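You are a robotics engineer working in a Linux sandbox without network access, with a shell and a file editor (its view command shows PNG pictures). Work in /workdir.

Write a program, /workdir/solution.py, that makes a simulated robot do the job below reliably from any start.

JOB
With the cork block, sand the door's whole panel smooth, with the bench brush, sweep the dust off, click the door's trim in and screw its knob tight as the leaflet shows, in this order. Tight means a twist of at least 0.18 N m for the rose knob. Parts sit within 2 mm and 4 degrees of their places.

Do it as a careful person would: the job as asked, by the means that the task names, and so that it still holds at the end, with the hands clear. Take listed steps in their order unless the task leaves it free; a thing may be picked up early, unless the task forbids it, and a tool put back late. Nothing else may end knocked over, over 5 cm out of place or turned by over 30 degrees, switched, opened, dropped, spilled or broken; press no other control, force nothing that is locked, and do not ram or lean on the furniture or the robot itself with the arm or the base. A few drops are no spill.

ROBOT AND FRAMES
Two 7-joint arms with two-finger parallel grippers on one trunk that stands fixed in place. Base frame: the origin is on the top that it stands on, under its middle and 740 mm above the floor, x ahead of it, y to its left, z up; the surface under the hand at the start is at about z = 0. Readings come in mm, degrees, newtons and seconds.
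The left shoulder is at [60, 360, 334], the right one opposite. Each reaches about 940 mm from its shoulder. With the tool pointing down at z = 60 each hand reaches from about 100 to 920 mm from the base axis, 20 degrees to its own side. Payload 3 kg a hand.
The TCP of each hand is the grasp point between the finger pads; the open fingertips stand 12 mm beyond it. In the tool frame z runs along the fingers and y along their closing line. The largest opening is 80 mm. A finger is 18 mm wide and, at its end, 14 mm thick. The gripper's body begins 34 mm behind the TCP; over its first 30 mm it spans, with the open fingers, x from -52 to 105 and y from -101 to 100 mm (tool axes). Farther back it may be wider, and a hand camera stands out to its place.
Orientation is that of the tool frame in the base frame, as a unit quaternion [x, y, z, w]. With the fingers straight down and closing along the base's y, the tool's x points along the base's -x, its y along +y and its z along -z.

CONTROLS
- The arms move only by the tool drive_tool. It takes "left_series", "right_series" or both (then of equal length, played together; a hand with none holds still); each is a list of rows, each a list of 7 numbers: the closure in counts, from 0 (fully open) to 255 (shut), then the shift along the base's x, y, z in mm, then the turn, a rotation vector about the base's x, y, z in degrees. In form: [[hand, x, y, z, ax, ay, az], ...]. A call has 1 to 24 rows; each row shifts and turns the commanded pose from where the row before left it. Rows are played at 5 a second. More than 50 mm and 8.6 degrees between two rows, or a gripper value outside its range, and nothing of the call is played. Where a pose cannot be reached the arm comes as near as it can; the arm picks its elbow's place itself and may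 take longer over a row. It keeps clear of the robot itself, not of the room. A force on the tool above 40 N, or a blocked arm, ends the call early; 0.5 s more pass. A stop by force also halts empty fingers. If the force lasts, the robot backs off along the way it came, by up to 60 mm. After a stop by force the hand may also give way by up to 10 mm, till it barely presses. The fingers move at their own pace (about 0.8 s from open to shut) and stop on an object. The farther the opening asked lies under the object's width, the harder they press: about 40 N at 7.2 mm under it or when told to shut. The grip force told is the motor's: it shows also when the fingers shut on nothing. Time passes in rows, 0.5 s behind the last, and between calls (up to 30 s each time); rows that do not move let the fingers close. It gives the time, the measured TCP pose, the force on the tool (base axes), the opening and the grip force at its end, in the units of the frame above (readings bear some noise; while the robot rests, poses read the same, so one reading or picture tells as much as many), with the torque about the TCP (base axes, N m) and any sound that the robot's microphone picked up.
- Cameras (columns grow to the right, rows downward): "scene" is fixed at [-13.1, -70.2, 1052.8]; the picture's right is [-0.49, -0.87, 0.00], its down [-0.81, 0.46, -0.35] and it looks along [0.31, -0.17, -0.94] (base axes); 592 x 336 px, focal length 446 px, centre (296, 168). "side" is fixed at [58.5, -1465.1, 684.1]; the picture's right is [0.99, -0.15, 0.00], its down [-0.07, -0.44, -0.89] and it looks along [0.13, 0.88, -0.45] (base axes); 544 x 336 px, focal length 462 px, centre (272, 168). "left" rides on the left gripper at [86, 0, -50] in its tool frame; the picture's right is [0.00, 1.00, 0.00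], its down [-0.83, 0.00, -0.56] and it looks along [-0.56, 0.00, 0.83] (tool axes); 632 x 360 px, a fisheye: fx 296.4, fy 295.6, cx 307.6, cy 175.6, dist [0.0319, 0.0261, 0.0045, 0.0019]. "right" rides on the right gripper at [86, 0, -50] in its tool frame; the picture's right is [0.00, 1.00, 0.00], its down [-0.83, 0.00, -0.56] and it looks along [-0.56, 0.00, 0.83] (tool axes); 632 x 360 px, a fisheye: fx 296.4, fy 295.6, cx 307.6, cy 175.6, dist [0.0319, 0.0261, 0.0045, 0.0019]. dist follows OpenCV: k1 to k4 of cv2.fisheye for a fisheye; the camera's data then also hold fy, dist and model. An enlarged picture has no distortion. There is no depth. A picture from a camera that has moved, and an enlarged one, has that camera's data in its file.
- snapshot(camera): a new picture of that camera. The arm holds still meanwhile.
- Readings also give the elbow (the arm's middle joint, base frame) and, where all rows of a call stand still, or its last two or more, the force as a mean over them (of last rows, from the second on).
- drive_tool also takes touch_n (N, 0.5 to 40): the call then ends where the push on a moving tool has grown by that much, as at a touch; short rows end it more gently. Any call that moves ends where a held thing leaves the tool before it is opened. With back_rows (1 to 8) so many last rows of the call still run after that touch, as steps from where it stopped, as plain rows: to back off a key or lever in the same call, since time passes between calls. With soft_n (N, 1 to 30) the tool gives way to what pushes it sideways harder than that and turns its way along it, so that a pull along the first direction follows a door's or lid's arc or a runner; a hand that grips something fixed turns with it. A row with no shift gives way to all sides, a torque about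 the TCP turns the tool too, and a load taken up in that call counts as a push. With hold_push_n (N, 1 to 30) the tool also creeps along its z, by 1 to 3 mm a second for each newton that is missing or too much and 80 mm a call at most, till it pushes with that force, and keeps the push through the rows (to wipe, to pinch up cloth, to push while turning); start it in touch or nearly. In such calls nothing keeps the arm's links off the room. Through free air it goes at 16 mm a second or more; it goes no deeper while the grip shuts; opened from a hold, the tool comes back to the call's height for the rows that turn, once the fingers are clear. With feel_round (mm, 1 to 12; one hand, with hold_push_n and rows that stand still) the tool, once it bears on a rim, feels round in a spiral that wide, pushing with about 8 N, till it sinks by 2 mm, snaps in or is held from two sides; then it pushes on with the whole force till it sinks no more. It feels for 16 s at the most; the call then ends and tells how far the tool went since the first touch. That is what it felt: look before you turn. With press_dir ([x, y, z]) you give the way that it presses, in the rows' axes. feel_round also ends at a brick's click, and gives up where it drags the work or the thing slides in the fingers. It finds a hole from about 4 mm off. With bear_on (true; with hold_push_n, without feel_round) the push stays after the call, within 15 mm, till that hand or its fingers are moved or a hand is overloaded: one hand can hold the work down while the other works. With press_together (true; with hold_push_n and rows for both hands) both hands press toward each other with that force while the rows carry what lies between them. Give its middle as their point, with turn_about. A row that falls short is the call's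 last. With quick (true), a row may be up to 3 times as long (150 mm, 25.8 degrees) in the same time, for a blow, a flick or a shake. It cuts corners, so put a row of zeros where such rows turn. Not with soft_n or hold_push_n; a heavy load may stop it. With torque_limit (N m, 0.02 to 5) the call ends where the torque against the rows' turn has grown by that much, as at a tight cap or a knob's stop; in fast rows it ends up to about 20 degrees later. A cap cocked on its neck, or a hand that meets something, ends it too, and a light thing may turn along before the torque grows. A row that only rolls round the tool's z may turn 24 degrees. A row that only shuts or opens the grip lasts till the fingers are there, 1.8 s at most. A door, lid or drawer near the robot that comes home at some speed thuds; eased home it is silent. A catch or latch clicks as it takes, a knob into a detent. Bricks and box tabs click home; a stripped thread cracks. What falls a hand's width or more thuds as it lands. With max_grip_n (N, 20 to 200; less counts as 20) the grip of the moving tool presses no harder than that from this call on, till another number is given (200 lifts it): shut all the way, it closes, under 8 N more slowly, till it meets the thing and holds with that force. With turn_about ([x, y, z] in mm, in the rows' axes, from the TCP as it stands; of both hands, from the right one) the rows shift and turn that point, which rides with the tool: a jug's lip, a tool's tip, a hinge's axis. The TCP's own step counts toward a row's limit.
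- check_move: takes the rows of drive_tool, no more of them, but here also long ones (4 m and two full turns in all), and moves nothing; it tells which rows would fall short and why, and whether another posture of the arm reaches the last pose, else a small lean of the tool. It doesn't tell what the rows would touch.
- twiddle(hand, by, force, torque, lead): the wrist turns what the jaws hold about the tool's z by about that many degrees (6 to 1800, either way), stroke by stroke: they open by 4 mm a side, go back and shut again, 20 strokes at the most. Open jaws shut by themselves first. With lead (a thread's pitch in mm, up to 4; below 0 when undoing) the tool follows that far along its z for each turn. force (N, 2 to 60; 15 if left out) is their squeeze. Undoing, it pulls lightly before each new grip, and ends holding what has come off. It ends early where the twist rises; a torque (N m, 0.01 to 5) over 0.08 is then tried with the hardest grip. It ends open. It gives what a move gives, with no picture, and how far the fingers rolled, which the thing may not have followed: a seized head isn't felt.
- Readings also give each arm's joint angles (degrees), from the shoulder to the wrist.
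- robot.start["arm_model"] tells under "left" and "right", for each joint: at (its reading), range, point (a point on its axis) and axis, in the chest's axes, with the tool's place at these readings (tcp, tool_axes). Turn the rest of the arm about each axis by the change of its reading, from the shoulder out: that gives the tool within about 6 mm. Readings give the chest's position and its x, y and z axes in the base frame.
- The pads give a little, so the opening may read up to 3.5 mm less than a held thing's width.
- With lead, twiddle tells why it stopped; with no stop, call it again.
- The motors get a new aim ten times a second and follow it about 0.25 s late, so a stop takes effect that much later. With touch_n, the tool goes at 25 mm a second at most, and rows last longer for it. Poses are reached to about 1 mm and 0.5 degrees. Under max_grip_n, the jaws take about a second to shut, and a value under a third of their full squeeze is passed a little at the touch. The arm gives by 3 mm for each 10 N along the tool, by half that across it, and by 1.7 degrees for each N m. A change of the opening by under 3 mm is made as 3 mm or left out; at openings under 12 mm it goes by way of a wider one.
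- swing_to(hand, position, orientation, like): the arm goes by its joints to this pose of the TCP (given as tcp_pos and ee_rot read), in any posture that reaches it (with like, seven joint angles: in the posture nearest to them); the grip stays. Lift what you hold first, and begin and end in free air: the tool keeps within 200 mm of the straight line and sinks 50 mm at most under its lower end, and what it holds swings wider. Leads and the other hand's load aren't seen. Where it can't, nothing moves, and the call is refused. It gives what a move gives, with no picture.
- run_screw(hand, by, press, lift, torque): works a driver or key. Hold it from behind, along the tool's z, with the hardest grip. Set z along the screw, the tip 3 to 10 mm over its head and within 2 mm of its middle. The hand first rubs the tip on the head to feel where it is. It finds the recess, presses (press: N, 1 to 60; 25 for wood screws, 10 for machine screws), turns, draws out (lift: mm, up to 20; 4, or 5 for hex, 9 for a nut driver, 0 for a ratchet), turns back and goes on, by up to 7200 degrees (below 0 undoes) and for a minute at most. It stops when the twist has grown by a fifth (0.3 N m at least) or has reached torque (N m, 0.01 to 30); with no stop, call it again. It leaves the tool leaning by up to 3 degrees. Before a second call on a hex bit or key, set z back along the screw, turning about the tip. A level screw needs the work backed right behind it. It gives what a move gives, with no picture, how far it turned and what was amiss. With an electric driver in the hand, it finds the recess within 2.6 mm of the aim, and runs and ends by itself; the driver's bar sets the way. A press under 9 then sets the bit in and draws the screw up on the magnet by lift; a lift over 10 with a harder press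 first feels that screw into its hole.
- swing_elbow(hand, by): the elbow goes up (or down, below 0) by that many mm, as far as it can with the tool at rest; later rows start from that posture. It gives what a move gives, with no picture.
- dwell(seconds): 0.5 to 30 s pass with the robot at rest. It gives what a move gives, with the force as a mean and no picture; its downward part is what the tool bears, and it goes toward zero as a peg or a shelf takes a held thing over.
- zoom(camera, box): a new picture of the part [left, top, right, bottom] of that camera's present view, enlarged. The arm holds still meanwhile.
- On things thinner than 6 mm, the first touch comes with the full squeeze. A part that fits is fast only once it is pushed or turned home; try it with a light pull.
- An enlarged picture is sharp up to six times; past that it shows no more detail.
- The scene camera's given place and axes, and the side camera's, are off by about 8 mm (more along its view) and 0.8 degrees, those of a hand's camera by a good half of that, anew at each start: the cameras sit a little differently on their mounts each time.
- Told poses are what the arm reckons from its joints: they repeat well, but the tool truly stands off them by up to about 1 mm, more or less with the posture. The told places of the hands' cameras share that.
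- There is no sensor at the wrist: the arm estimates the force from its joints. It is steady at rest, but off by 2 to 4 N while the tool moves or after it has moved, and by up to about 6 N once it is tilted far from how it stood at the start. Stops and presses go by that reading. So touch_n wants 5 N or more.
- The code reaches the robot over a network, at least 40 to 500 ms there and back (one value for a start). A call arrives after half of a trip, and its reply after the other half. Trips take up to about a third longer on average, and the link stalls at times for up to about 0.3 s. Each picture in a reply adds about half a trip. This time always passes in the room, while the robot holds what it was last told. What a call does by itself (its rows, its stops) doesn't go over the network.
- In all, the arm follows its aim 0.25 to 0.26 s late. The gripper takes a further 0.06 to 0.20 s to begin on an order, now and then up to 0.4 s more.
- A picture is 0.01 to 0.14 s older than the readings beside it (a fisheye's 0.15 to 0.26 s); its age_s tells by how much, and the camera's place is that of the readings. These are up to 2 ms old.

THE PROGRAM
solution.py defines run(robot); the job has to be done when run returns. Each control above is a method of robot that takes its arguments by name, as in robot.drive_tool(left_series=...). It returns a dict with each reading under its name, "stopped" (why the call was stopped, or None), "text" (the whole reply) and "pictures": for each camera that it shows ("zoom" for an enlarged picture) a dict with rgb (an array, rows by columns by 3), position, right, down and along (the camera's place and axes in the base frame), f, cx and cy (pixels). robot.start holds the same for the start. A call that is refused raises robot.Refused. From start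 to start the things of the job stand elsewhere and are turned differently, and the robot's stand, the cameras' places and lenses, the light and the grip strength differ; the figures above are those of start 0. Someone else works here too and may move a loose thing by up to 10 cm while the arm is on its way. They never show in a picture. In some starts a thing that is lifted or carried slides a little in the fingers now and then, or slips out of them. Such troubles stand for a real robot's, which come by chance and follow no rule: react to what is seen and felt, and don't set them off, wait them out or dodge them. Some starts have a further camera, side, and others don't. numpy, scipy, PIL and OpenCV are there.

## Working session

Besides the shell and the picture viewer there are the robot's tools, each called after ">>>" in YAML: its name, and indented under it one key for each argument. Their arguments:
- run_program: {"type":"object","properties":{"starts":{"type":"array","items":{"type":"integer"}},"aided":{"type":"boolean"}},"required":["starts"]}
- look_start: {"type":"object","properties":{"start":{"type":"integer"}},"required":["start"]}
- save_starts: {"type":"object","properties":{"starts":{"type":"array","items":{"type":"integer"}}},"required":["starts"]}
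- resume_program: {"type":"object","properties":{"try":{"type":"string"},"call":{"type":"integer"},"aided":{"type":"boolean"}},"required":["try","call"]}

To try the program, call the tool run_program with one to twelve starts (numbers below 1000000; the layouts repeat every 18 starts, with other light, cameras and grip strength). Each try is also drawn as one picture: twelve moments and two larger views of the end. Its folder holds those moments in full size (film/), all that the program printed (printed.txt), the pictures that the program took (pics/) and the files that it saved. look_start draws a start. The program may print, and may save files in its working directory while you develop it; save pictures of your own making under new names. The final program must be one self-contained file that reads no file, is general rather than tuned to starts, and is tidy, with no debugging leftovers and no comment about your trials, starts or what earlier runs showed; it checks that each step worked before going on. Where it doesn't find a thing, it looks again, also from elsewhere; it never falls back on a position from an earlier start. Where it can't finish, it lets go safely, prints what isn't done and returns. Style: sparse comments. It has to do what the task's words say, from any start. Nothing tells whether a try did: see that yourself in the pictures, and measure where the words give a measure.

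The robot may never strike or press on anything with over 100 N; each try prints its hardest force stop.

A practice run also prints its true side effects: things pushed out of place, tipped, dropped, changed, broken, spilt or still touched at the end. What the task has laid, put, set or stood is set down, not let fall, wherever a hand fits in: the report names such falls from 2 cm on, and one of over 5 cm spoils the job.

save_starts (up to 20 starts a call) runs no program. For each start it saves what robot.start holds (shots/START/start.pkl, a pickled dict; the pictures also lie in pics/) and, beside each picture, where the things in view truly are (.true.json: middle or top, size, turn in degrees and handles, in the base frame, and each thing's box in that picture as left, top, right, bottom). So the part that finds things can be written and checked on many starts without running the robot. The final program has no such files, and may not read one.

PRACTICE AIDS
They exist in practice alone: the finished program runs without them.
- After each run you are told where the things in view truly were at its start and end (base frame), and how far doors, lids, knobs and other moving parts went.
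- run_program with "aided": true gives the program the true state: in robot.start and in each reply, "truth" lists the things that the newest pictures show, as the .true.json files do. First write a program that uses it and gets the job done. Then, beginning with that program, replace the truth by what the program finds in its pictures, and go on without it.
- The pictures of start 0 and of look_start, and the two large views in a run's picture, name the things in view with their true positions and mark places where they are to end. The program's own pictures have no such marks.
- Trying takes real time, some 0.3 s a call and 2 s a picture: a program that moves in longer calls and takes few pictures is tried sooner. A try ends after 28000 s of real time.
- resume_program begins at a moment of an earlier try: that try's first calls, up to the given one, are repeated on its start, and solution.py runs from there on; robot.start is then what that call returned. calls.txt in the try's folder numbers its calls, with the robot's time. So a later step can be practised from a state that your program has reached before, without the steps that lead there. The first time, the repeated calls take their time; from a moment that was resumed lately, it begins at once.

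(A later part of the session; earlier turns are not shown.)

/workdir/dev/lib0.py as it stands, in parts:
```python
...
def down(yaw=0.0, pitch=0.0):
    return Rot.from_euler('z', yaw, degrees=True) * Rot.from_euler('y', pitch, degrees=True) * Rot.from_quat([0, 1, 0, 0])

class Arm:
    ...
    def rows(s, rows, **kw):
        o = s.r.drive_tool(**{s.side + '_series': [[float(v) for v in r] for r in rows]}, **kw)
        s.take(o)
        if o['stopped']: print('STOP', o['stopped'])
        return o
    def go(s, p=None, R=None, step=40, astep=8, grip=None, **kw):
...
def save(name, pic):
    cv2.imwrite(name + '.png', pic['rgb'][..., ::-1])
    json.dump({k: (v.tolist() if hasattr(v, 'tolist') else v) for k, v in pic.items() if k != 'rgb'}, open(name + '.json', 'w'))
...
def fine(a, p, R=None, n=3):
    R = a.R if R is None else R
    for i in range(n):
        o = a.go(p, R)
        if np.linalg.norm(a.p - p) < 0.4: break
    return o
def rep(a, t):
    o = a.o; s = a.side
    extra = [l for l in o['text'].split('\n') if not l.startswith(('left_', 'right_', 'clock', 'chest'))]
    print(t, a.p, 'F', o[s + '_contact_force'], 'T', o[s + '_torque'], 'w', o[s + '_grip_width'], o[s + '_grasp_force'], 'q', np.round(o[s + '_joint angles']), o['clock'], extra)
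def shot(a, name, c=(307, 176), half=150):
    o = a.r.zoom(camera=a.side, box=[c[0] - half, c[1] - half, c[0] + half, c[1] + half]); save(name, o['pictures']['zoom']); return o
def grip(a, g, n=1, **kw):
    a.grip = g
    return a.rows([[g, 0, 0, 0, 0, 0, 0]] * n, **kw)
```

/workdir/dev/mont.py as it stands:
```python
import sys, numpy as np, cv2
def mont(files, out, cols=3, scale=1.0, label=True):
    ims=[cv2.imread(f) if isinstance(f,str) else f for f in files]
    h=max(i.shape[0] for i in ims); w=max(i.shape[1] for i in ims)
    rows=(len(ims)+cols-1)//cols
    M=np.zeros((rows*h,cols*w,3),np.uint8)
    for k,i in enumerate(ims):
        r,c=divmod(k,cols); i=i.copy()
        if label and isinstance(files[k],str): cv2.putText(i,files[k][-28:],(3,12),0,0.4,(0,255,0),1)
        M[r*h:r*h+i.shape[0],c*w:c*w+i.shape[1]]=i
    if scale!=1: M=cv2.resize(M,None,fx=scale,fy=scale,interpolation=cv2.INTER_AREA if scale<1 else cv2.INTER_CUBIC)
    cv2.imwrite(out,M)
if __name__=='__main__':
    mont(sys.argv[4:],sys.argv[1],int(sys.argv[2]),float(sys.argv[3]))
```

View /workdir/dev/m1.png

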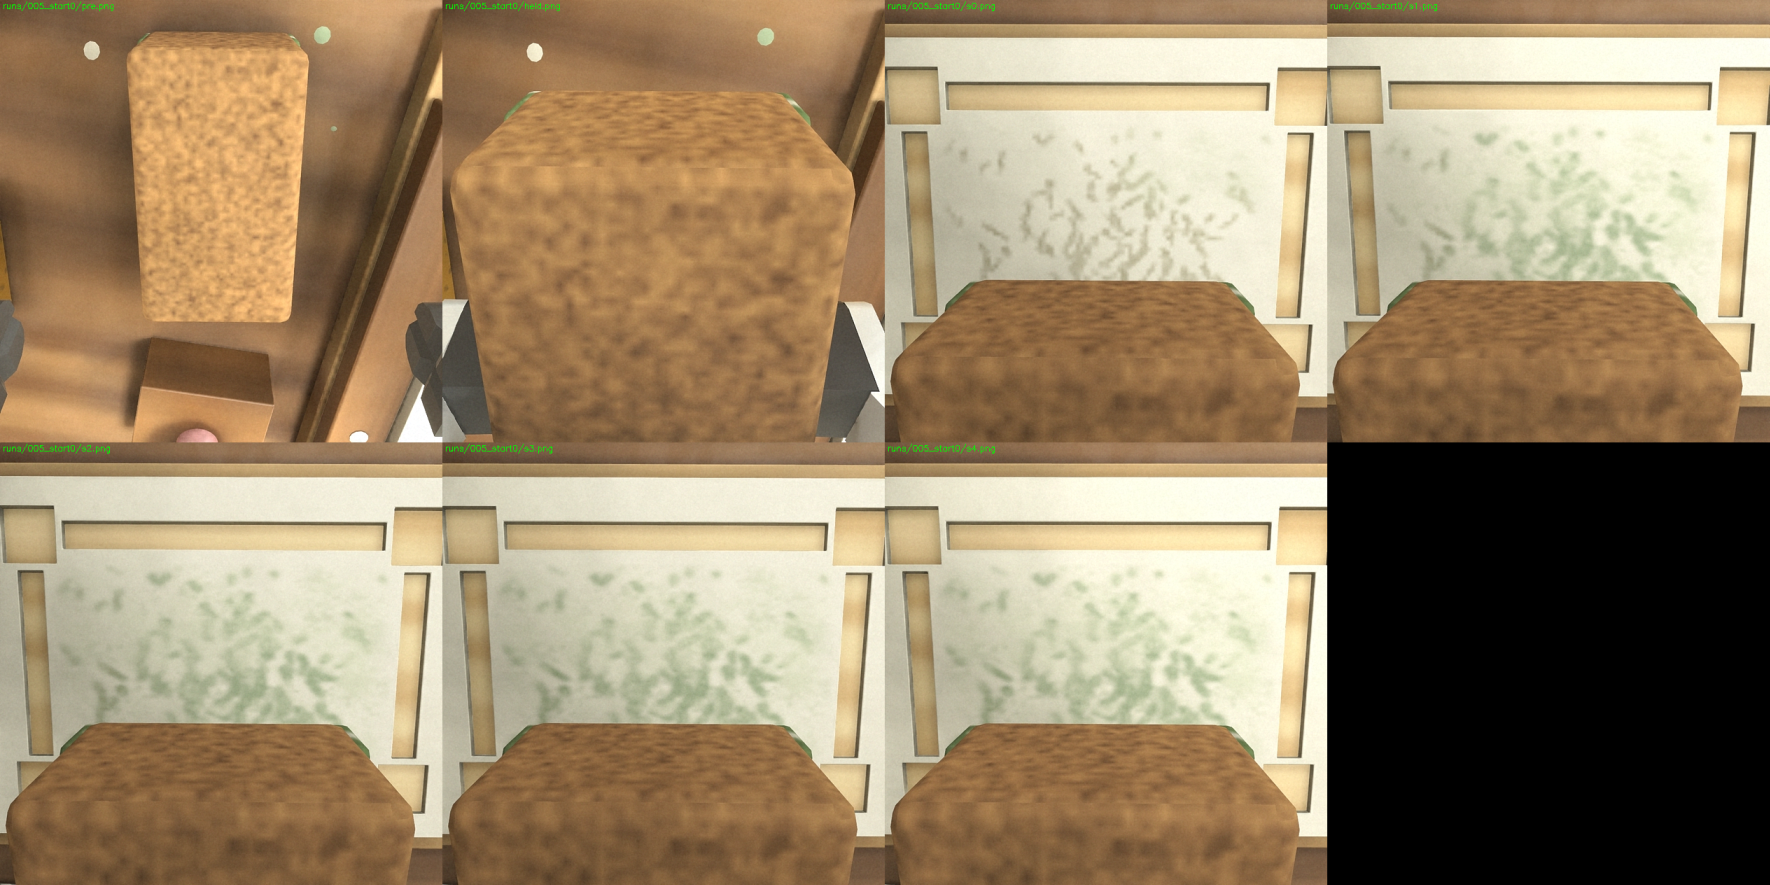

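```bash
cd /workdir; d=$(ls -d runs/* | tail -1); python3 dev/mont.py dev/m1.png 4 0.7 $d/{sanded,held,side,side2}.png; tail -5 $d/calls.txt; sed -i 's/^def shot.*/def shot(a, name, c=(307, 176), half=150):\n    c = (c[0], min(max(c[1], half), 360 - half))/; s/^def rep(a, t):/def rep(a, t):/; s/if not l.startswith((.left_., .right_., .clock., .chest.))/if not l.startswith(("left", "right", "clock", "chest", "stops so"))/' dev/lib0.py
cat dev/lib0.py > solution.py; cat >> solution.py <<'E'
def run(robot):
    a = Arm(robot, 'right'); a.grip = g = 255
    R = down(0, 15); z = 69.7
    def look(n):
        p = a.p.copy()
        a.go([p[0], p[1], 120]); a.go([400, -284, 260], down(0, 15)); o = shot(a, n, (307, 110), 110)
        a.go([335, -284, 120], R)
    look('b0')
    for i in range(3):
        a.go([335, -385, z + 10]); a.go([335, -385, z + 1])
        a.rows([[g, 0, 0, 0, 0, 0, 0]] * 2 + [[g, 0, 20, 0, 0, 0, 0]] * 10, hold_push_n=6, press_dir=[0, 0, -1]); rep(a, 'full')
        look(f'b{i+1}')
E
```

```text
79 117.4 s drive_tool
80 119.2 s drive_tool
81 121.2 s drive_tool
82 122.1 s drive_tool
83 123.5 s drive_tool
```

View /workdir/dev/m1.png

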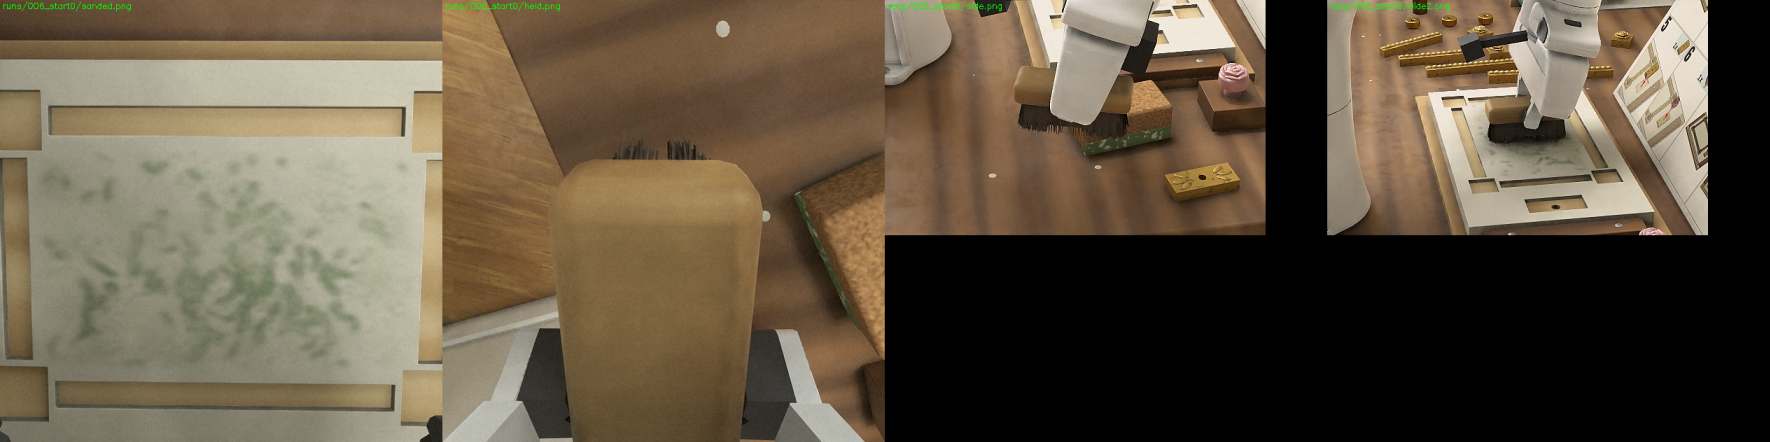

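>>> resume_program:
  try: "006_start0"
  call: 81
  aided: true

```text
start 0: the program ran to its end; ended at 153 s after 25 calls; force stops 1, the hardest at 40 N; side effects: none; picture: runs/007_start0/film.png
truly, at the start (base frame, mm): cork block middle [285.0, -575.0, 20.0], turned 10.0 degrees; rough door paint middle [335.0, -284.0, 31.0], turned -90.0 degrees; bench brush middle [218.0, -677.0, 25.0], turned -18.0 degrees; door dust middle [335.0, -284.0, 31.0], turned -90.0 degrees; leaf backplate middle [346.0, -671.0, 6.0], turned -82.0 degrees; corner rose middle [345.0, 103.0, 10.0], turned -61.0 degrees; corner rose middle [358.0, 31.0, 10.0], turned -85.0 degrees; corner rose middle [562.0, 47.0, 10.0], turned -117.0 degrees; corner rose middle [448.0, 72.0, 10.0], turned -59.0 degrees; long beading strip middle [421.0, -60.0, 8.0], turned -3.0 degrees; long beading strip middle [334.0, -18.0, 8.0], turned 4.0 degrees; short beading strip middle [261.0, 24.0, 8.0], turned -86.0 degrees; short beading strip middle [233.0, 80.0, 8.0], turned -64.0 degrees; rose knob middle [409.0, -561.0, 33.0], turned -90.0 degrees; door leaflet middle [585.0, -343.0, 133.0], turned -92.0 degrees; knob holder middle [409.0, -561.0, 13.0], turned -90.0 degrees
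truly, at the end (base frame, mm): cork block middle [286.0, -575.0, 20.0], turned 10.0 degrees; rough door paint middle [335.0, -284.0, 31.0], turned -90.0 degrees; bench brush middle [335.0, -284.0, 105.0], turned 1.0 degrees; door dust middle [335.0, -284.0, 31.0], turned -90.0 degrees; leaf backplate middle [346.0, -671.0, 6.0], turned -82.0 degrees; corner rose middle [345.0, 103.0, 10.0], turned -61.0 degrees; corner rose middle [358.0, 31.0, 10.0], turned -85.0 degrees; corner rose middle [562.0, 47.0, 10.0], turned -117.0 degrees; corner rose middle [448.0, 72.0, 10.0], turned -59.0 degrees; long beading strip middle [421.0, -60.0, 8.0], turned -3.0 degrees; long beading strip middle [334.0, -18.0, 8.0], turned 4.0 degrees; short beading strip middle [261.0, 24.0, 8.0], turned -86.0 degrees; short beading strip middle [233.0, 80.0, 8.0], turned -64.0 degrees; rose knob middle [409.0, -561.0, 33.0], turned -90.0 degrees; door leaflet middle [585.0, -343.0, 133.0], turned -92.0 degrees; knob holder middle [409.0, -561.0, 13.0], turned -90.0 degrees
full [ 335.5 -183.8   69.8] F [1.0, -6.8, 4.3] T [0.36, -0.13, -0.17] w 35.5 40.0 q [ 36.   5.  -5. 160.  17.  29.  16.] 130.1 []
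full [ 335.  -184.7   69.9] F [3.3, -6.1, 5.7] T [0.62, 0.23, -0.16] w 35.5 39.8 q [ 33.   5.  -1. 160.  16.  29.  16.] 139.2 []
full [ 335.1 -184.4   69.8] F [1.8, -5.4, 4.4] T [0.39, -0.06, -0.15] w 35.5 40.0 q [ 30.   5.   2. 160.  16.  29.  17.] 148.5 []
```

```bash
cd /workdir; d=$(ls -d runs/* | tail -1); python3 dev/mont.py dev/m1.png 4 0.7 $d/b?.png
```

```text
(no output)
```

View /workdir/dev/m1.png

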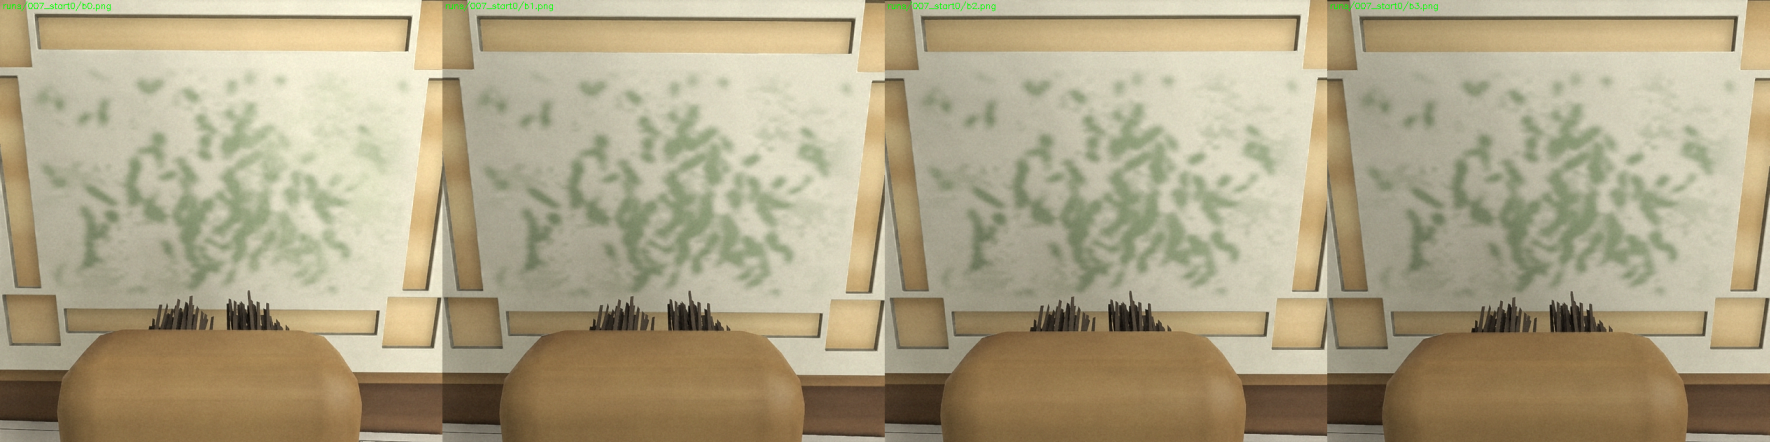

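```bash
cd /workdir; cat > dev/vis.py <<'E'
import numpy as np, cv2, json
def load(n):
    p = json.load(open(n + '.json')); p = {k: (np.array(v) if isinstance(v, list) else v) for k, v in p.items()}
    p['rgb'] = cv2.imread(n + '.png')[..., ::-1].copy(); return p
def proj(p, X):
    d = np.asarray(X, float) - p['position']; x, y, z = d @ p['right'], d @ p['down'], d @ p['along']
    if 'dist' in p:
        r = np.hypot(x, y) + 1e-9; t = np.arctan2(r, z); k = p['dist']; td = t * (1 + k[0]*t**2 + k[1]*t**4 + k[2]*t**6 + k[3]*t**8)
        return np.stack([p['cx'] + p['f'] * td * x / r, p['cy'] + p['fy'] * td * y / r], -1)
    return np.stack([p['cx'] + p['f'] * x / z, p['cy'] + p['f'] * y / z], -1)
def ortho(p, x0, x1, y0, y1, z, res):
    X, Y = np.meshgrid(np.arange(x0, x1, res), np.arange(y0, y1, res), indexing='ij')
    uv = proj(p, np.stack([X, Y, np.full_like(X, z)], -1)).astype(np.float32)
    return cv2.remap(p['rgb'], uv[..., 0], uv[..., 1], cv2.INTER_LINEAR)
E
python3 - <<'E'
import sys; sys.path.insert(0,'dev')
from vis import *; from mont import mont
L=['runs/003_start0/door0','runs/005_start0/s0','runs/005_start0/s1','runs/005_start0/s2','runs/005_start0/s4','runs/006_start0/sanded']+[f'runs/007_start0/b{i}' for i in range(4)]
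O=[ortho(load(n),265,405,-390,-180,30,0.5).astype(np.float32) for n in L]
def norm(o):
    g=cv2.GaussianBlur(cv2.dilate(cv2.GaussianBlur(o,(0,0),2),np.ones((41,41))),(0,0),20); return o/g
N=[norm(o) for o in O]
ims=[np.clip((n-0.6)*600,0,255).astype(np.uint8)[...,::-1] for n in N]
for i,j in ((6,7),(7,8),(8,9)):
    d=np.log(cv2.GaussianBlur(O[i],(0,0),2)+1)-np.log(cv2.GaussianBlur(O[j],(0,0),2)+1); d-=np.median(d,(0,1))
    ims.append(np.clip(128+d*900,0,255).astype(np.uint8)[...,::-1])
mont(ims,'dev/m1.png',4,1)
E
```

```text
(no output)
```

View /workdir/dev/m1.png

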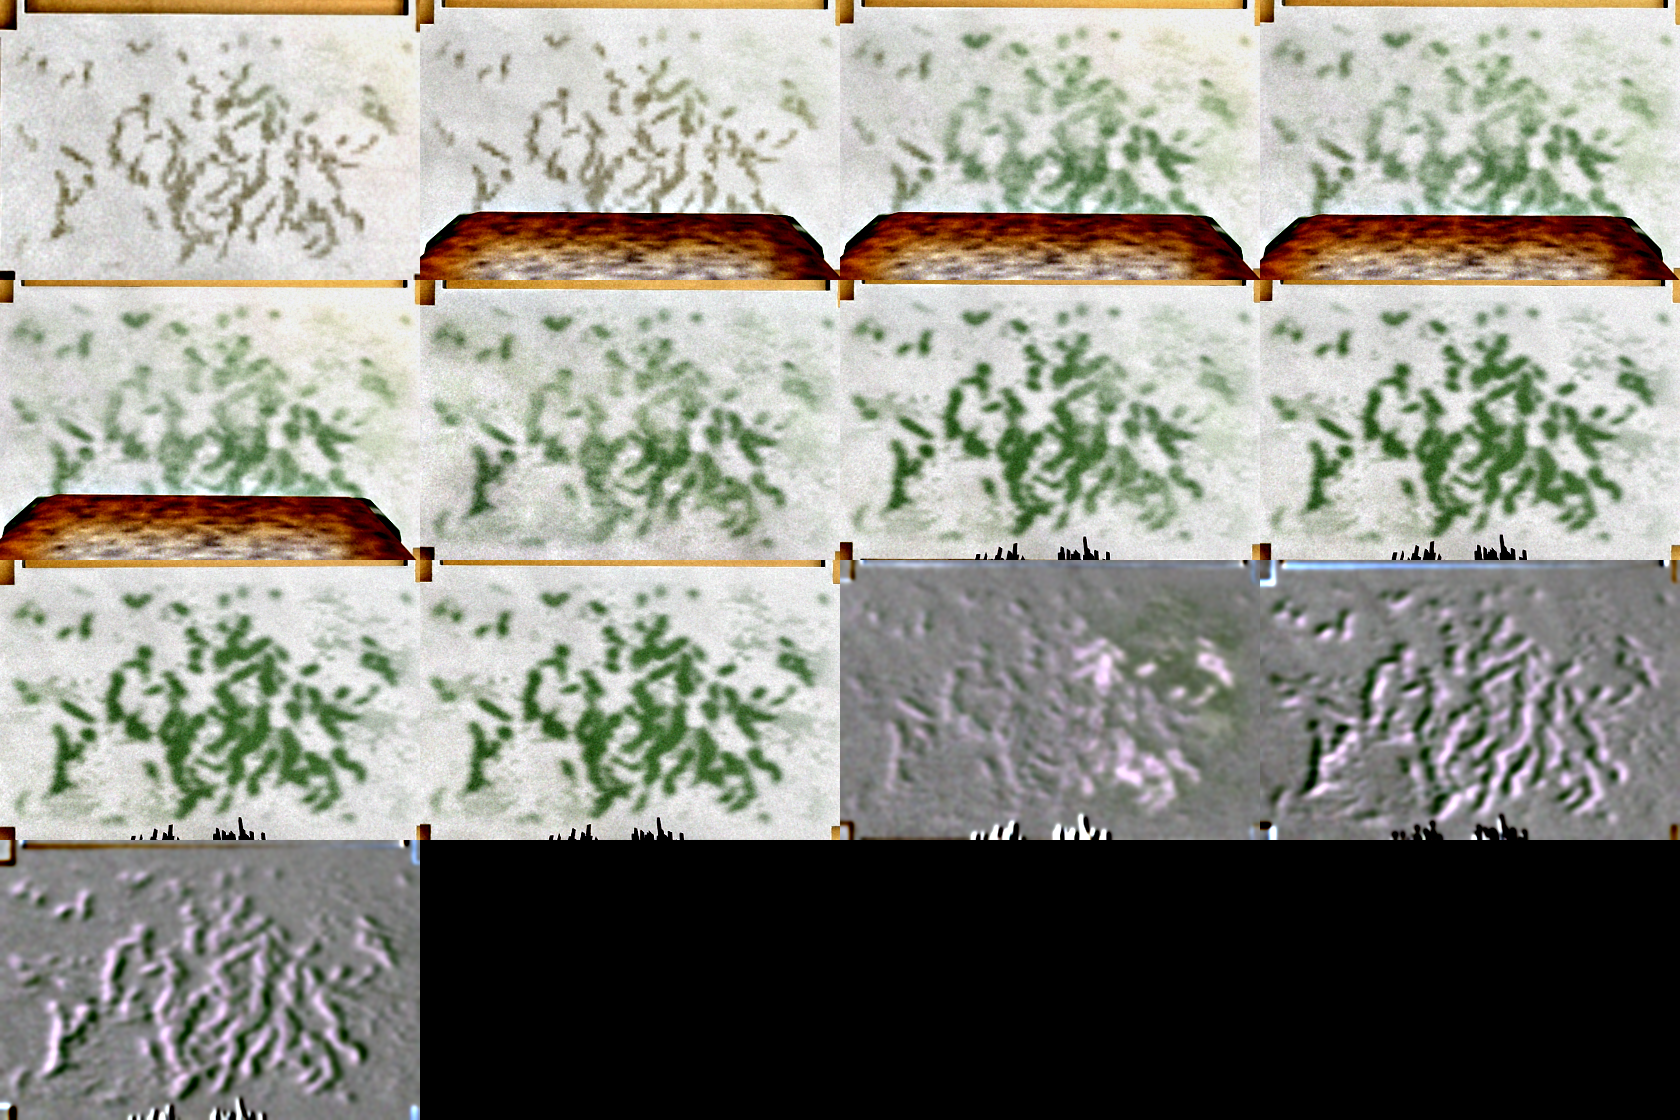

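View /workdir/runs/007_start0/film.png

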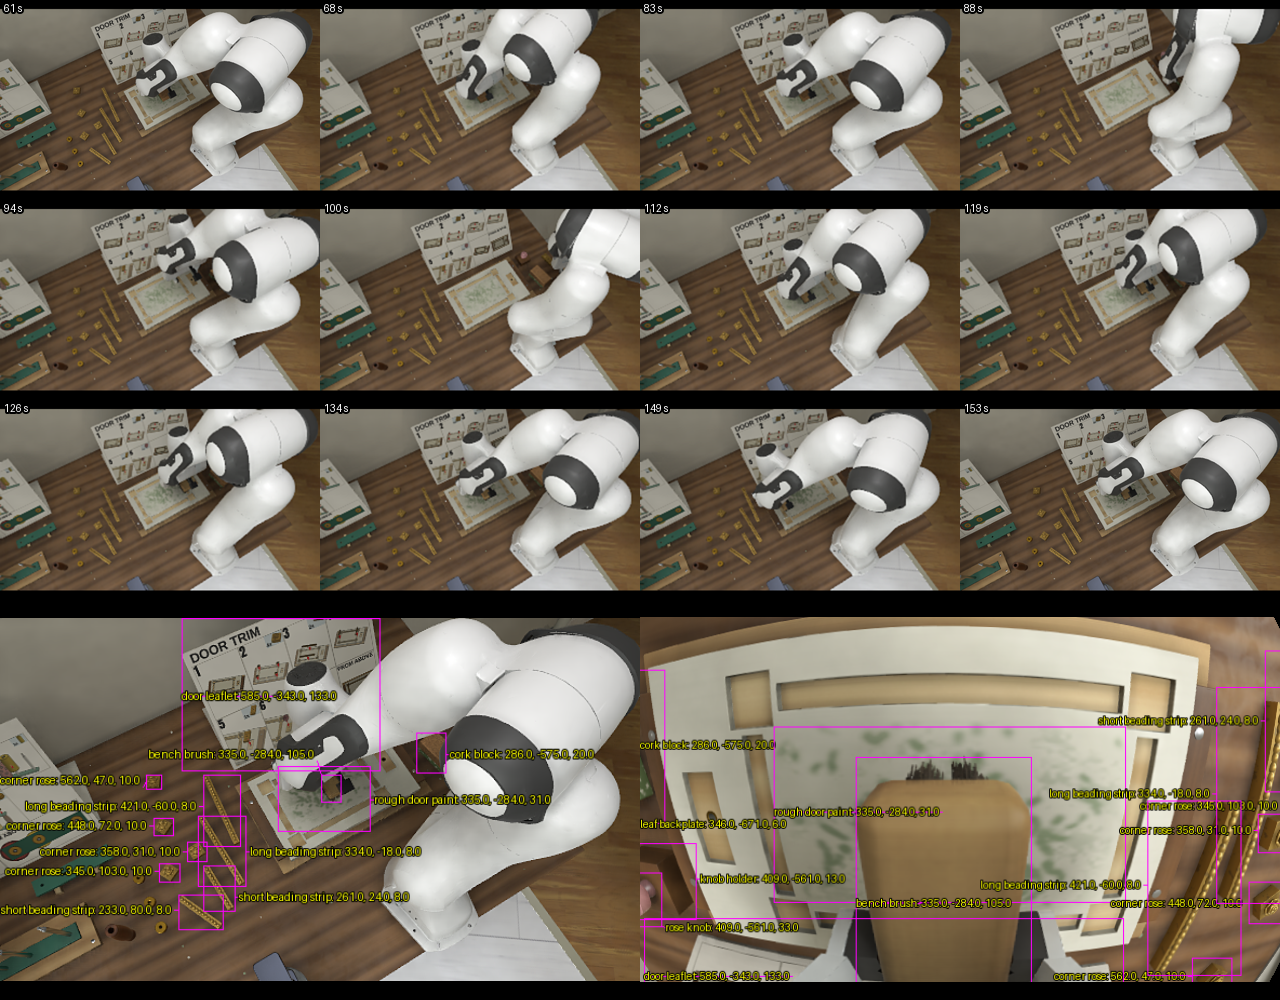

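```bash
cd /workdir; cat > dev/ba.py <<'E'
import sys; sys.path.insert(0,'dev')
from vis import *
from scipy.spatial.transform import Rotation as Rot
from scipy.optimize import least_squares
from scipy.ndimage import map_coordinates, gaussian_filter1d
np.set_printoptions(precision=2,suppress=True,linewidth=150)
pics=[load(f'runs/003_start0/door{i}') for i in range(9)]+[load(f'runs/003_start0/pocket{i}') for i in range(2)]
def fix(p,c):
    M=np.stack([p['right'],p['down'],p['along']],1); q=dict(p)
    q['position']=p['position']+M@c[:3]; M=M@Rot.from_rotvec(c[3:6],degrees=True).as_matrix()
    q['right'],q['down'],q['along']=M.T; q['f']=p['f']*(1+c[6]/100); return q
def rects(g):
    a,b,s,ll,w,sl,c,pl,pw,dx,dy0,dy1=g
    R=[(sx*a,sy*b,s,s) for sx in (-1,1) for sy in (-1,1)]+[(sx*a,0,w,ll) for sx in (-1,1)]+[(0,sy*b,sl,w) for sy in (-1,1)]+[(0,-c,pl,pw),(0,(dy0+dy1)/2,dx,dy1-dy0)]
    return R
def pts(g,d):
    P=[];N=[]
    for k,(x,y,lx,ly) in enumerate(rects(g)):
        for ax in (0,1):
            for sg in (-1,1):
                L=(ly,lx)[ax]; n=[6,6,6,6,(14,3)[ax],(14,3)[ax],(3,10)[ax],(3,10)[ax],6,12][k]
                for t in np.linspace(-.4,.4,n):
                    p=np.array([x,y,0.]); p[ax]+=sg*(lx,ly)[ax]/2; p[1-ax]+=t*L
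                    nn=np.zeros(3); nn[ax]=sg*(1 if k<9 else -1); P.append(p);N.append(nn)
    R=Rot.from_euler('zyx',d[3:6],degrees=True)
    return R.apply(P)+d[:3],R.apply(N)
x=np.r_[np.zeros(7),335,-284,30,0,0,0, 72,110,31,185,15,109,158,67,29,210,-205,140, np.zeros(3*len(pics))]
def cam(x,i):
    q=fix(pics[i],x[:7]); q['position']=q['position']+x[25+3*i:28+3*i]; return q
for rad in (9,7,4,2,1.5,1,1):
    obs=[]
    P,N=pts(x[13:25],x[7:13])
    for i,p in enumerate(pics):
        q=cam(x,i); uv=proj(q,P); T=np.cross(N,[0,0,1.]); t=proj(q,P+T)-uv; t/=np.linalg.norm(t,axis=1)[:,None]
        n=np.stack([-t[:,1],t[:,0]],1); dn=proj(q,P+N)-uv; sc=(dn*n).sum(1); n*=np.sign(sc)[:,None]; sc=abs(sc)
        s=np.linspace(-1,1,61)[None]*np.maximum(rad*sc,3)[:,None]
        prof=0
        for o in (-2,-1,0,1,2):
            xy=uv[:,None]+s[...,None]*n[:,None]+o*t[:,None]
            prof=prof+map_coordinates(p['rgb'][...,2].astype(float),[xy[...,1],xy[...,0]],order=1)/5
        gr=gaussian_filter1d(prof,2,axis=1,order=1); j=gr.argmax(1); k=np.arange(len(j))
        ok=(uv>12).all(1)&(uv<620).all(1)&(j>2)&(j<58)&((uv[:,1]<490)|(abs(uv[:,0]-316)<180))
        jj=np.clip(j,1,59); a,b,c=gr[k,jj-1],gr[k,jj],gr[k,jj+1]; dj=0.5*(a-c)/(a-2*b+c-1e-9)
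        obs.append((ok,uv+n*(s[k,jj]+dj*(s[:,1]-s[:,0]))[:,None],n,sc))
    def res(x):
        P,N=pts(x[13:25],x[7:13]); r=[]
        for i,(ok,m,n,sc) in enumerate(obs): r.append((((proj(cam(x,i),P)-m)*n).sum(1)/np.maximum(sc/1.5,1))[ok])
        return np.concatenate(r+[x[25:]*0.6,x[:3]*0.02,x[6:7]*.2])
    o=least_squares(res,x,loss='soft_l1',f_scale=max(0.3,rad/6),max_nfev=12); x=o.x
    print(rad,np.median(abs(o.fun)).round(3),x[:7],x[7:13],x[13:25])
print(x[25:].reshape(-1,3).T)
np.save('dev/ba.npy',x)
E
time python3 dev/ba.py
```

```text
9 1.205 [ -1.04 -11.08  -1.35  -1.97   0.38  -0.58   3.12] [ 336.49 -283.31   29.94    0.49    0.17   -0.97] [  74.    111.85   31.23  185.06   15.33  109.46  156.6    67.65   25.42  211.3  -196.9   141.26]
7 0.533 [ 2.01 -9.45  6.97 -1.17 -0.24  0.23  1.6 ] [ 335.91 -283.28   29.23   -0.61   -0.15   -1.12] [  74.09  111.76   31.27  184.68   15.29  109.41  156.87   67.06   17.86  210.27 -194.84  139.54]
4 0.382 [ 1.25 -8.94  9.57 -0.82 -0.11 -0.5   1.82] [ 335.74 -283.05   26.96    0.15   -0.22   -0.82] [  73.83  111.41   31.25  184.15   15.27  108.91  156.12   66.8    16.99  209.51 -194.42  137.06]
2 0.317 [ 0.82 -7.26  9.43 -0.56 -0.01 -0.74  0.9 ] [ 335.68 -282.97   29.04    0.41   -0.28   -0.59] [  74.01  111.73   31.27  184.68   15.32  109.19  156.66   67.06   17.19  210.03 -195.08  137.07]
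1.5 0.225 [ 1.15 -5.63  9.64 -0.25 -0.06 -0.61  0.57] [ 335.73 -282.94   29.76    0.27   -0.16   -0.32] [  74.    111.84   31.28  184.87   15.31  109.19  156.81   67.11   17.2   209.99 -195.4   136.56]
1 0.14 [ 1.92 -3.93  9.83  0.04 -0.2  -0.27  0.15] [ 335.85 -283.01   30.55   -0.08   -0.03   -0.06] [  74.    112.01   31.3   185.21   15.33  109.22  157.01   67.24   17.09  210.06 -195.89  136.29]
1 0.138 [ 2.   -3.74  9.61  0.07 -0.22 -0.25  0.15] [ 335.85 -283.03   30.67   -0.1    -0.02   -0.03] [  74.01  112.04   31.32  185.24   15.33  109.25  156.89   67.25   16.75  210.13 -195.98  136.44]
[[-0.36 -0.24 -0.03  0.09  0.12  0.12 -0.01  0.03 -0.01  1.   -0.28]
 [-0.3  -0.07 -0.16  0.03  0.16  3.81  0.04  0.18 -0.82  0.07 -0.05]
 [ 0.04 -0.1  -0.12 -0.02 -0.19 10.52 -0.01  0.08 -0.44 -0.23  0.46]]
real	0m4.978s
user	0m8.788s
sys	0m0.140s
```

```bash
cd /workdir; sed -i 's/^x=np.r_.*/x=np.r_[2,-3.7,9.6,0,-.2,-.25,0,335.8,-283,30.5,0,0,0, 74,112,31.3,185.3,15.3,109.3,163,67.3,29.3,210,-199,137, np.zeros(3*len(pics))]/; s/for rad in (9,7,4,2,1.5,1,1)/for rad in (6,4,2,1.5,1,1)/' dev/ba.py; cat >> dev/ba.py <<'E'
from mont import mont
ims=[]
for i in (0,5,9,10):
    im=pics[i]['rgb'][...,::-1].copy(); P,N=pts(x[13:25],x[7:13])
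    for u in proj(cam(x,i),P): cv2.circle(im,(int(u[0]*16),int(u[1]*16)),20,(0,0,255),-1,cv2.LINE_AA,4)
    ims.append(im)
mont(ims,'dev/m1.png',4,0.7)
E
python3 dev/ba.py
```

```text
6 0.088 [ 2.2  -3.47 10.75  0.09 -0.27 -0.16 -0.07] [ 335.89 -282.95   31.02   -0.21   -0.03   -0.04] [  73.87  111.81   31.23  184.89   15.28  109.08  162.72   67.14   29.16  209.69 -195.56  136.  ]
4 0.101 [ 2.18 -3.6  10.24  0.09 -0.27 -0.17  0.09] [ 335.92 -282.96   30.76   -0.19   -0.03   -0.02] [  73.92  111.89   31.25  185.02   15.29  109.14  162.87   67.21   29.2   209.82 -195.72  136.27]
2 0.117 [ 2.05 -3.83 10.2   0.07 -0.24 -0.22  0.17] [ 335.91 -282.97   30.52   -0.14   -0.02   -0.03] [  73.91  111.89   31.26  185.03   15.3   109.13  162.88   67.21   29.22  209.79 -195.71  136.66]
1.5 0.118 [ 2.07 -3.86 10.08  0.07 -0.24 -0.21  0.17] [ 335.92 -282.97   30.51   -0.14   -0.03   -0.03] [  73.94  111.94   31.27  185.11   15.3   109.17  162.93   67.24   29.24  209.87 -195.78  137.06]
1 0.119 [ 2.03 -3.87 10.11  0.07 -0.23 -0.23  0.16] [ 335.9  -282.97   30.45   -0.13   -0.02   -0.03] [  73.96  111.96   31.28  185.15   15.31  109.19  162.96   67.25   29.25  209.91 -195.81  137.4 ]
1 0.12 [ 2.02 -3.86 10.1   0.07 -0.23 -0.23  0.15] [ 335.9  -282.97   30.46   -0.12   -0.02   -0.03] [  73.96  111.96   31.28  185.15   15.31  109.19  162.97   67.25   29.25  209.91 -195.82  137.74]
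[[-0.24 -0.26 -0.03  0.06  0.12 -0.29  0.07  0.12  0.08  1.22 -0.19]
 [-0.14  0.08 -0.05  0.2   0.15 -0.32  0.17  0.18 -0.66  0.13 -0.03]
 [ 0.1   0.02 -0.04 -0.   -0.09 -0.16  0.06  0.08 -0.35 -0.05  0.54]]
```

View /workdir/dev/m1.png

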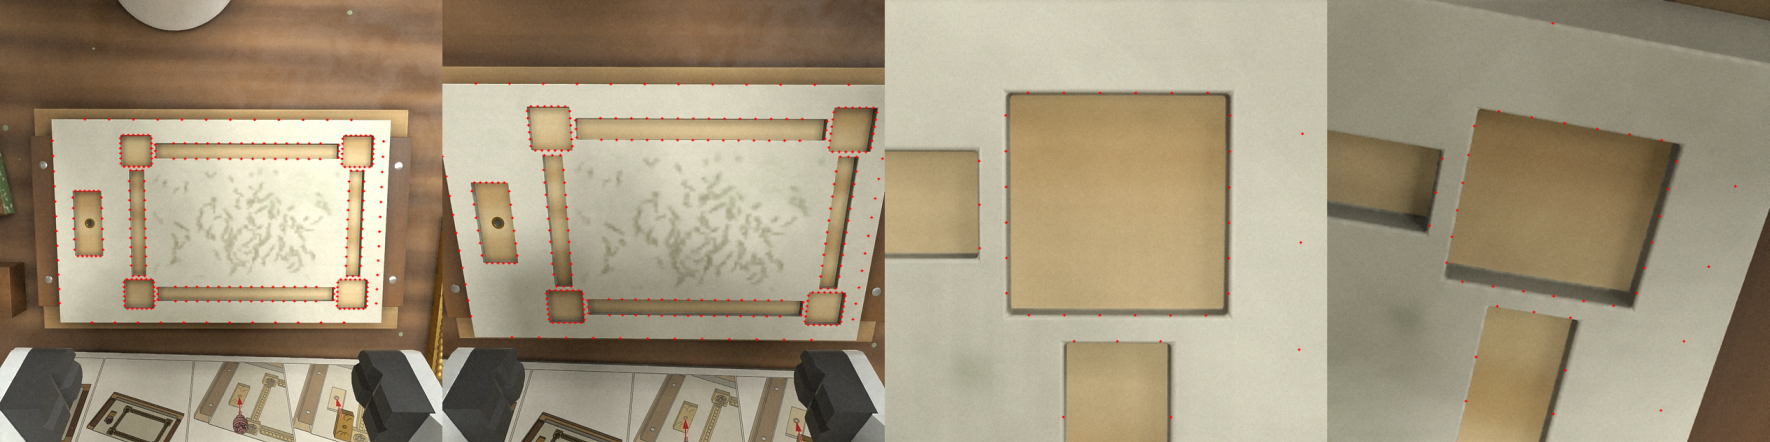

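```bash
cd /workdir; cat > dev/meas.py <<'E'
import sys; sys.path.insert(0,'dev')
from vis import *
from mont import mont
from scipy.spatial.transform import Rotation as Rot
from scipy.optimize import least_squares
np.set_printoptions(precision=2,suppress=True,linewidth=150)
x=np.load('dev/ba.npy')
def fix(p,c):
    M=np.stack([p['right'],p['down'],p['along']],1); q=dict(p)
    q['position']=p['position']+M@c[:3]; M=M@Rot.from_rotvec(c[3:6],degrees=True).as_matrix()
    q['right'],q['down'],q['along']=M.T; q['f']=p['f']*(1+c[6]/100); return q
def solve(name,L,W,pix,g):
    # pix: list of (u,v in 0.75-scaled tile, sx, sy, top)
    p=fix(load('runs/003_start0/'+name),x[:7])
    def r(v):
        R=Rot.from_euler('z',v[3],degrees=True)
        return np.concatenate([proj(p,R.apply([sx*L/2,sy*W/2,t*v[4]])+v[:3])-np.array([u,w])/0.75 for u,w,sx,sy,t in pix])
    o=least_squares(r,g); print(name,o.x,abs(o.fun).max())
solve('rose1',30,30,[(1577-1422,114,-1,-1,0),(1802-1422,158,-1,1,0),(1573-1422,183,-1,-1,1),(1806-1422,228,-1,1,1),(1525-1422,325,1,-1,1),(1734-1422,361,1,1,1)],[358,31,0,5,15])
solve('short1',108,14,[(751-474,532-474,-1,-1,0),(812-474,546-474,-1,1,0),(751-474,567-474,-1,-1,1),(816-474,582-474,-1,1,1),(640-474,831-474,1,-1,1),(682-474,838-474,1,1,1)],[261,24,0,4,12])
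solve('plate1',66,28,[(1624-1422,613-474,-1,-1,0),(1742-1422,630-474,-1,1,0),(1622-1422,643-474,-1,-1,1),(1744-1422,661-474,-1,1,1),(1588-1422,803-474,1,-1,1),(1680-1422,814-474,1,1,1)],[346,-671,0,8,10])
solve('pocket1',31.2,31.2,[(637-474,117,-1,-1,0),(853-474,154,-1,1,0),(601-474,297,1,-1,0),(802-474,330,1,1,0),(604-474,282,1,-1,1),(799-474,313,1,1,1)],[261,-172,30,0,-4])
E
python3 dev/meas.py
cat dev/lib0.py > solution.py; cat >> solution.py <<'E'
def place(a, pos, yaw, tilt, tgt, tyaw, zg, name, off=(0, 0), feel=False, width=45):
    g0 = int(255 * (1 - width / 80))
    R = down(yaw, tilt)
    a.go([pos[0], pos[1], 110], R, grip=g0)
    fine(a, np.array([pos[0], pos[1], zg]), R); rep(a, 'down')
    grip(a, 255, 1); rep(a, 'grip')
    a.go([pos[0], pos[1], 100])
    R = down(tyaw, tilt); t = np.array([tgt[0] + off[0], tgt[1] + off[1], 30 + zg])
    a.go([t[0], t[1], 100], R); fine(a, t + [0, 0, 10], R); rep(a, 'hover'); shot(a, name + 'h', (307, 250), 110)
    fine(a, t + [0, 0, 2], R)
    if feel:
        a.rows([[255, 0, 0, 0, 0, 0, 0]] * 5, hold_push_n=25, feel_round=4, press_dir=[0, 0, -1]); rep(a, 'feel')
    else:
        for i in range(14):
            o = a.rows([[255, 0, 0, -1, 0, 0, 0]]); rep(a, '  dz')
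            if o[a.side + '_contact_force'][2] > 28 or o['stopped']: break
    shot(a, name + 'in', (307, 250), 110)
    a.go(a.p + [0, 0, 0.2]); grip(a, g0); o = a.go([t[0], t[1], 110]); o = shot(a, name + 'out', (307, 150), 110)
    print([(x['name'], x['centre'], x['yaw'], x['tilt']) for x in o['truth'] if 25 < x['centre'][2] < 60 and 'door' not in x['name']])
def run(robot):
    a = Arm(robot, 'right'); l = Arm(robot, 'left')
    a.go([300, -680, 300])
    l.go([400, 30, 250])
    place(l, (358, 31), 5, 0, (261, -172), 0, 18, 'r1', width=50)
    place(l, (448, 72), 31, 0, (261, -396), 0, 18, 'r2', (2, -1.5), True, width=50)
    place(l, (334, -18), 4, 0, (261, -284), -90, 18, 'l1', (0, 0), False, width=35)
    place(l, (421, -60), -3, 0, (409, -284), -90, 18, 'l2', (1.5, 1.5), True, width=35)
    o = robot.zoom(camera='side', box=[250, 100, 400, 250]); save('side2', o['pictures']['zoom'])
E
```

```text
rose1 [360.14  32.82   0.73   4.49  11.91] 1.1991364544687713
short1 [261.68  25.78   1.15   3.71  11.81] 1.5073540909619965
plate1 [ 347.67 -670.64    1.18    8.35   10.05] 1.4632417169571568
pocket1 [ 263.31 -170.32   28.21    0.15   -4.3 ] 1.7654562935673823
```

>>> run_program:
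  starts: [0]
  aided: true

```text
start 0: the program ran to its end; ended at 130 s after 94 calls; force stops 2, the hardest at 40 N; side effects: none; picture: runs/008_start0/film.png
truly, at the start (base frame, mm): cork block middle [285.0, -575.0, 20.0], turned 10.0 degrees; rough door paint middle [335.0, -284.0, 31.0], turned -90.0 degrees; bench brush middle [218.0, -677.0, 25.0], turned -18.0 degrees; door dust middle [335.0, -284.0, 31.0], turned -90.0 degrees; leaf backplate middle [346.0, -671.0, 6.0], turned -82.0 degrees; corner rose middle [345.0, 103.0, 10.0], turned -61.0 degrees; corner rose middle [358.0, 31.0, 10.0], turned -85.0 degrees; corner rose middle [562.0, 47.0, 10.0], turned -117.0 degrees; corner rose middle [448.0, 72.0, 10.0], turned -59.0 degrees; long beading strip middle [421.0, -60.0, 8.0], turned -3.0 degrees; long beading strip middle [334.0, -18.0, 8.0], turned 4.0 degrees; short beading strip middle [261.0, 24.0, 8.0], turned -86.0 degrees; short beading strip middle [233.0, 80.0, 8.0], turned -64.0 degrees; rose knob middle [409.0, -561.0, 33.0], turned -90.0 degrees; door leaflet middle [585.0, -343.0, 133.0], turned -92.0 degrees; knob holder middle [409.0, -561.0, 13.0], turned -90.0 degrees
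truly, at the end (base frame, mm): cork block middle [285.0, -575.0, 20.0], turned 10.0 degrees; rough door paint middle [335.0, -284.0, 31.0], turned -90.0 degrees; bench brush middle [218.0, -677.0, 25.0], turned -18.0 degrees; door dust middle [335.0, -284.0, 31.0], turned -90.0 degrees; leaf backplate middle [346.0, -671.0, 6.0], turned -82.0 degrees; corner rose middle [345.0, 103.0, 10.0], turned -61.0 degrees; corner rose middle [261.0, -172.0, 36.0], turned -90.0 degrees; corner rose middle [562.0, 47.0, 10.0], turned -117.0 degrees; corner rose middle [287.0, -309.0, 40.0], turned -92.0 degrees; long beading strip middle [409.0, -284.0, 34.0], turned -90.0 degrees; long beading strip middle [261.0, -287.0, 36.0], turned -90.0 degrees; short beading strip middle [261.0, 24.0, 8.0], turned -86.0 degrees; short beading strip middle [233.0, 80.0, 8.0], turned -64.0 degrees; rose knob middle [409.0, -561.0, 33.0], turned -90.0 degrees; door leaflet middle [585.0, -343.0, 133.0], turned -92.0 degrees; knob holder middle [409.0, -561.0, 13.0], turned -90.0 degrees
8 []
hover [ 274.5 -368.4   91.7] F [0.0, 1.6, 1.2] T [-0.05, 0.02, 0.0] w 29.0 40.1 q [ 39.  76.  64.  65. -65.  73.  99.] 46.7 []
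feel [ 272.7 -375.9   47.6] F [0.0, 0.4, 8.3] T [0.05, 0.07, 0.03] w 29.0 40.6 q [ 58.  65.  25.  63. -27.  58.  86.] 69.2 ['the left tool went since the first touch: [0.9, -0.3, 0.0]']
[('corner rose', [261.0, -172.0, 36.0], -90.0, 0), ('corner rose', [272.0, -376.0, 40.0], -89.0, 0), ('rose knob', [409.0, -561.0, 33.0], -90.0, 0)]
STOP stopped in row 3 (left hand): the force on the tool passed its limit at 40 N (the readings are from after the stop); the commanded pose is now the measured one
STOP stopped in row 1 (left hand): the force on the tool passed its limit at 40 N (the readings are from after the stop); the commanded pose is now the measured one
down [334.7 -20.2  24.6] F [-0.8, 0.8, 3.3] T [-0.08, -0.03, 0.12] w 35.0 0.0 q [ 29.  28.  20. 140. -32.  15.  80.] 79.1 ['stopped in row 1 (left hand): the force on the tool passed its limit at 40 N (the readings are from after the stop); the commanded pose is now the measured one']
grip [334.7 -20.3  24.6] F [0.2, 1.6, 1.0] T [-0.16, 0.01, 0.18] w 12.7 39.6 q [ 29.  28.  20. 140. -32.  16.  80.] 80.4 []
hover [ 260.9 -284.4   58.5] F [0.9, 0.8, 1.3] T [-0.07, 0.14, 0.04] w 4.8 39.8 q [ 40.  53.  39.  94. -42.  49.   6.] 86.9 []
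  dz [ 261.9 -285.2   55.4] F [0.6, 10.5, 33.2] T [-0.29, -0.35, 0.1] w 4.8 39.8 q [ 40.  53.  38.  94. -42.  48.   7.] 90.3 []
[('corner rose', [261.0, -172.0, 36.0], -90.0, 0), ('corner rose', [287.0, -309.0, 40.0], -92.0, 0), ('long beading strip', [261.0, -287.0, 36.0], -90.0, 1), ('rose knob', [409.0, -561.0, 33.0], -90.0, 0)]
down [420.8 -59.8  17.9] F [1.5, 0.5, -0.4] T [0.07, 0.16, 0.02] w 34.8 0.1 q [ 27.  36.  20. 123. -29.  25.  67.] 99.0 []
grip [420.9 -59.8  17.9] F [1.6, 0.5, -0.5] T [0.06, 0.16, 0.01] w 13.2 40.2 q [ 27.  36.  20. 123. -29.  25.  67.] 100.2 []
hover [ 410.6 -282.6   58.3] F [0.1, 1.2, 0.6] T [-0.05, -0.01, 0.15] w 12.7 39.8 q [ 35.  61.  37.  77. -40.  55. -10.] 106.8 []
feel [ 410.6 -283.    49. ] F [-1.0, 5.3, 12.5] T [-0.01, 0.12, 0.09] w 12.7 39.7 q [ 37.  62.  36.  74. -38.  57. -12.] 126.1 ['the left tool went since the first touch: [0.0, -0.1, -1.1]']
[('corner rose', [261.0, -172.0, 36.0], -90.0, 0), ('corner rose', [287.0, -309.0, 40.0], -92.0, 0), ('long beading strip', [409.0, -284.0, 34.0], -90.0, 0), ('long beading strip', [261.0, -287.0, 36.0], -90.0, 1), ('rose knob', [409.0, -561.0, 33.0], -90.0, 0)]
```

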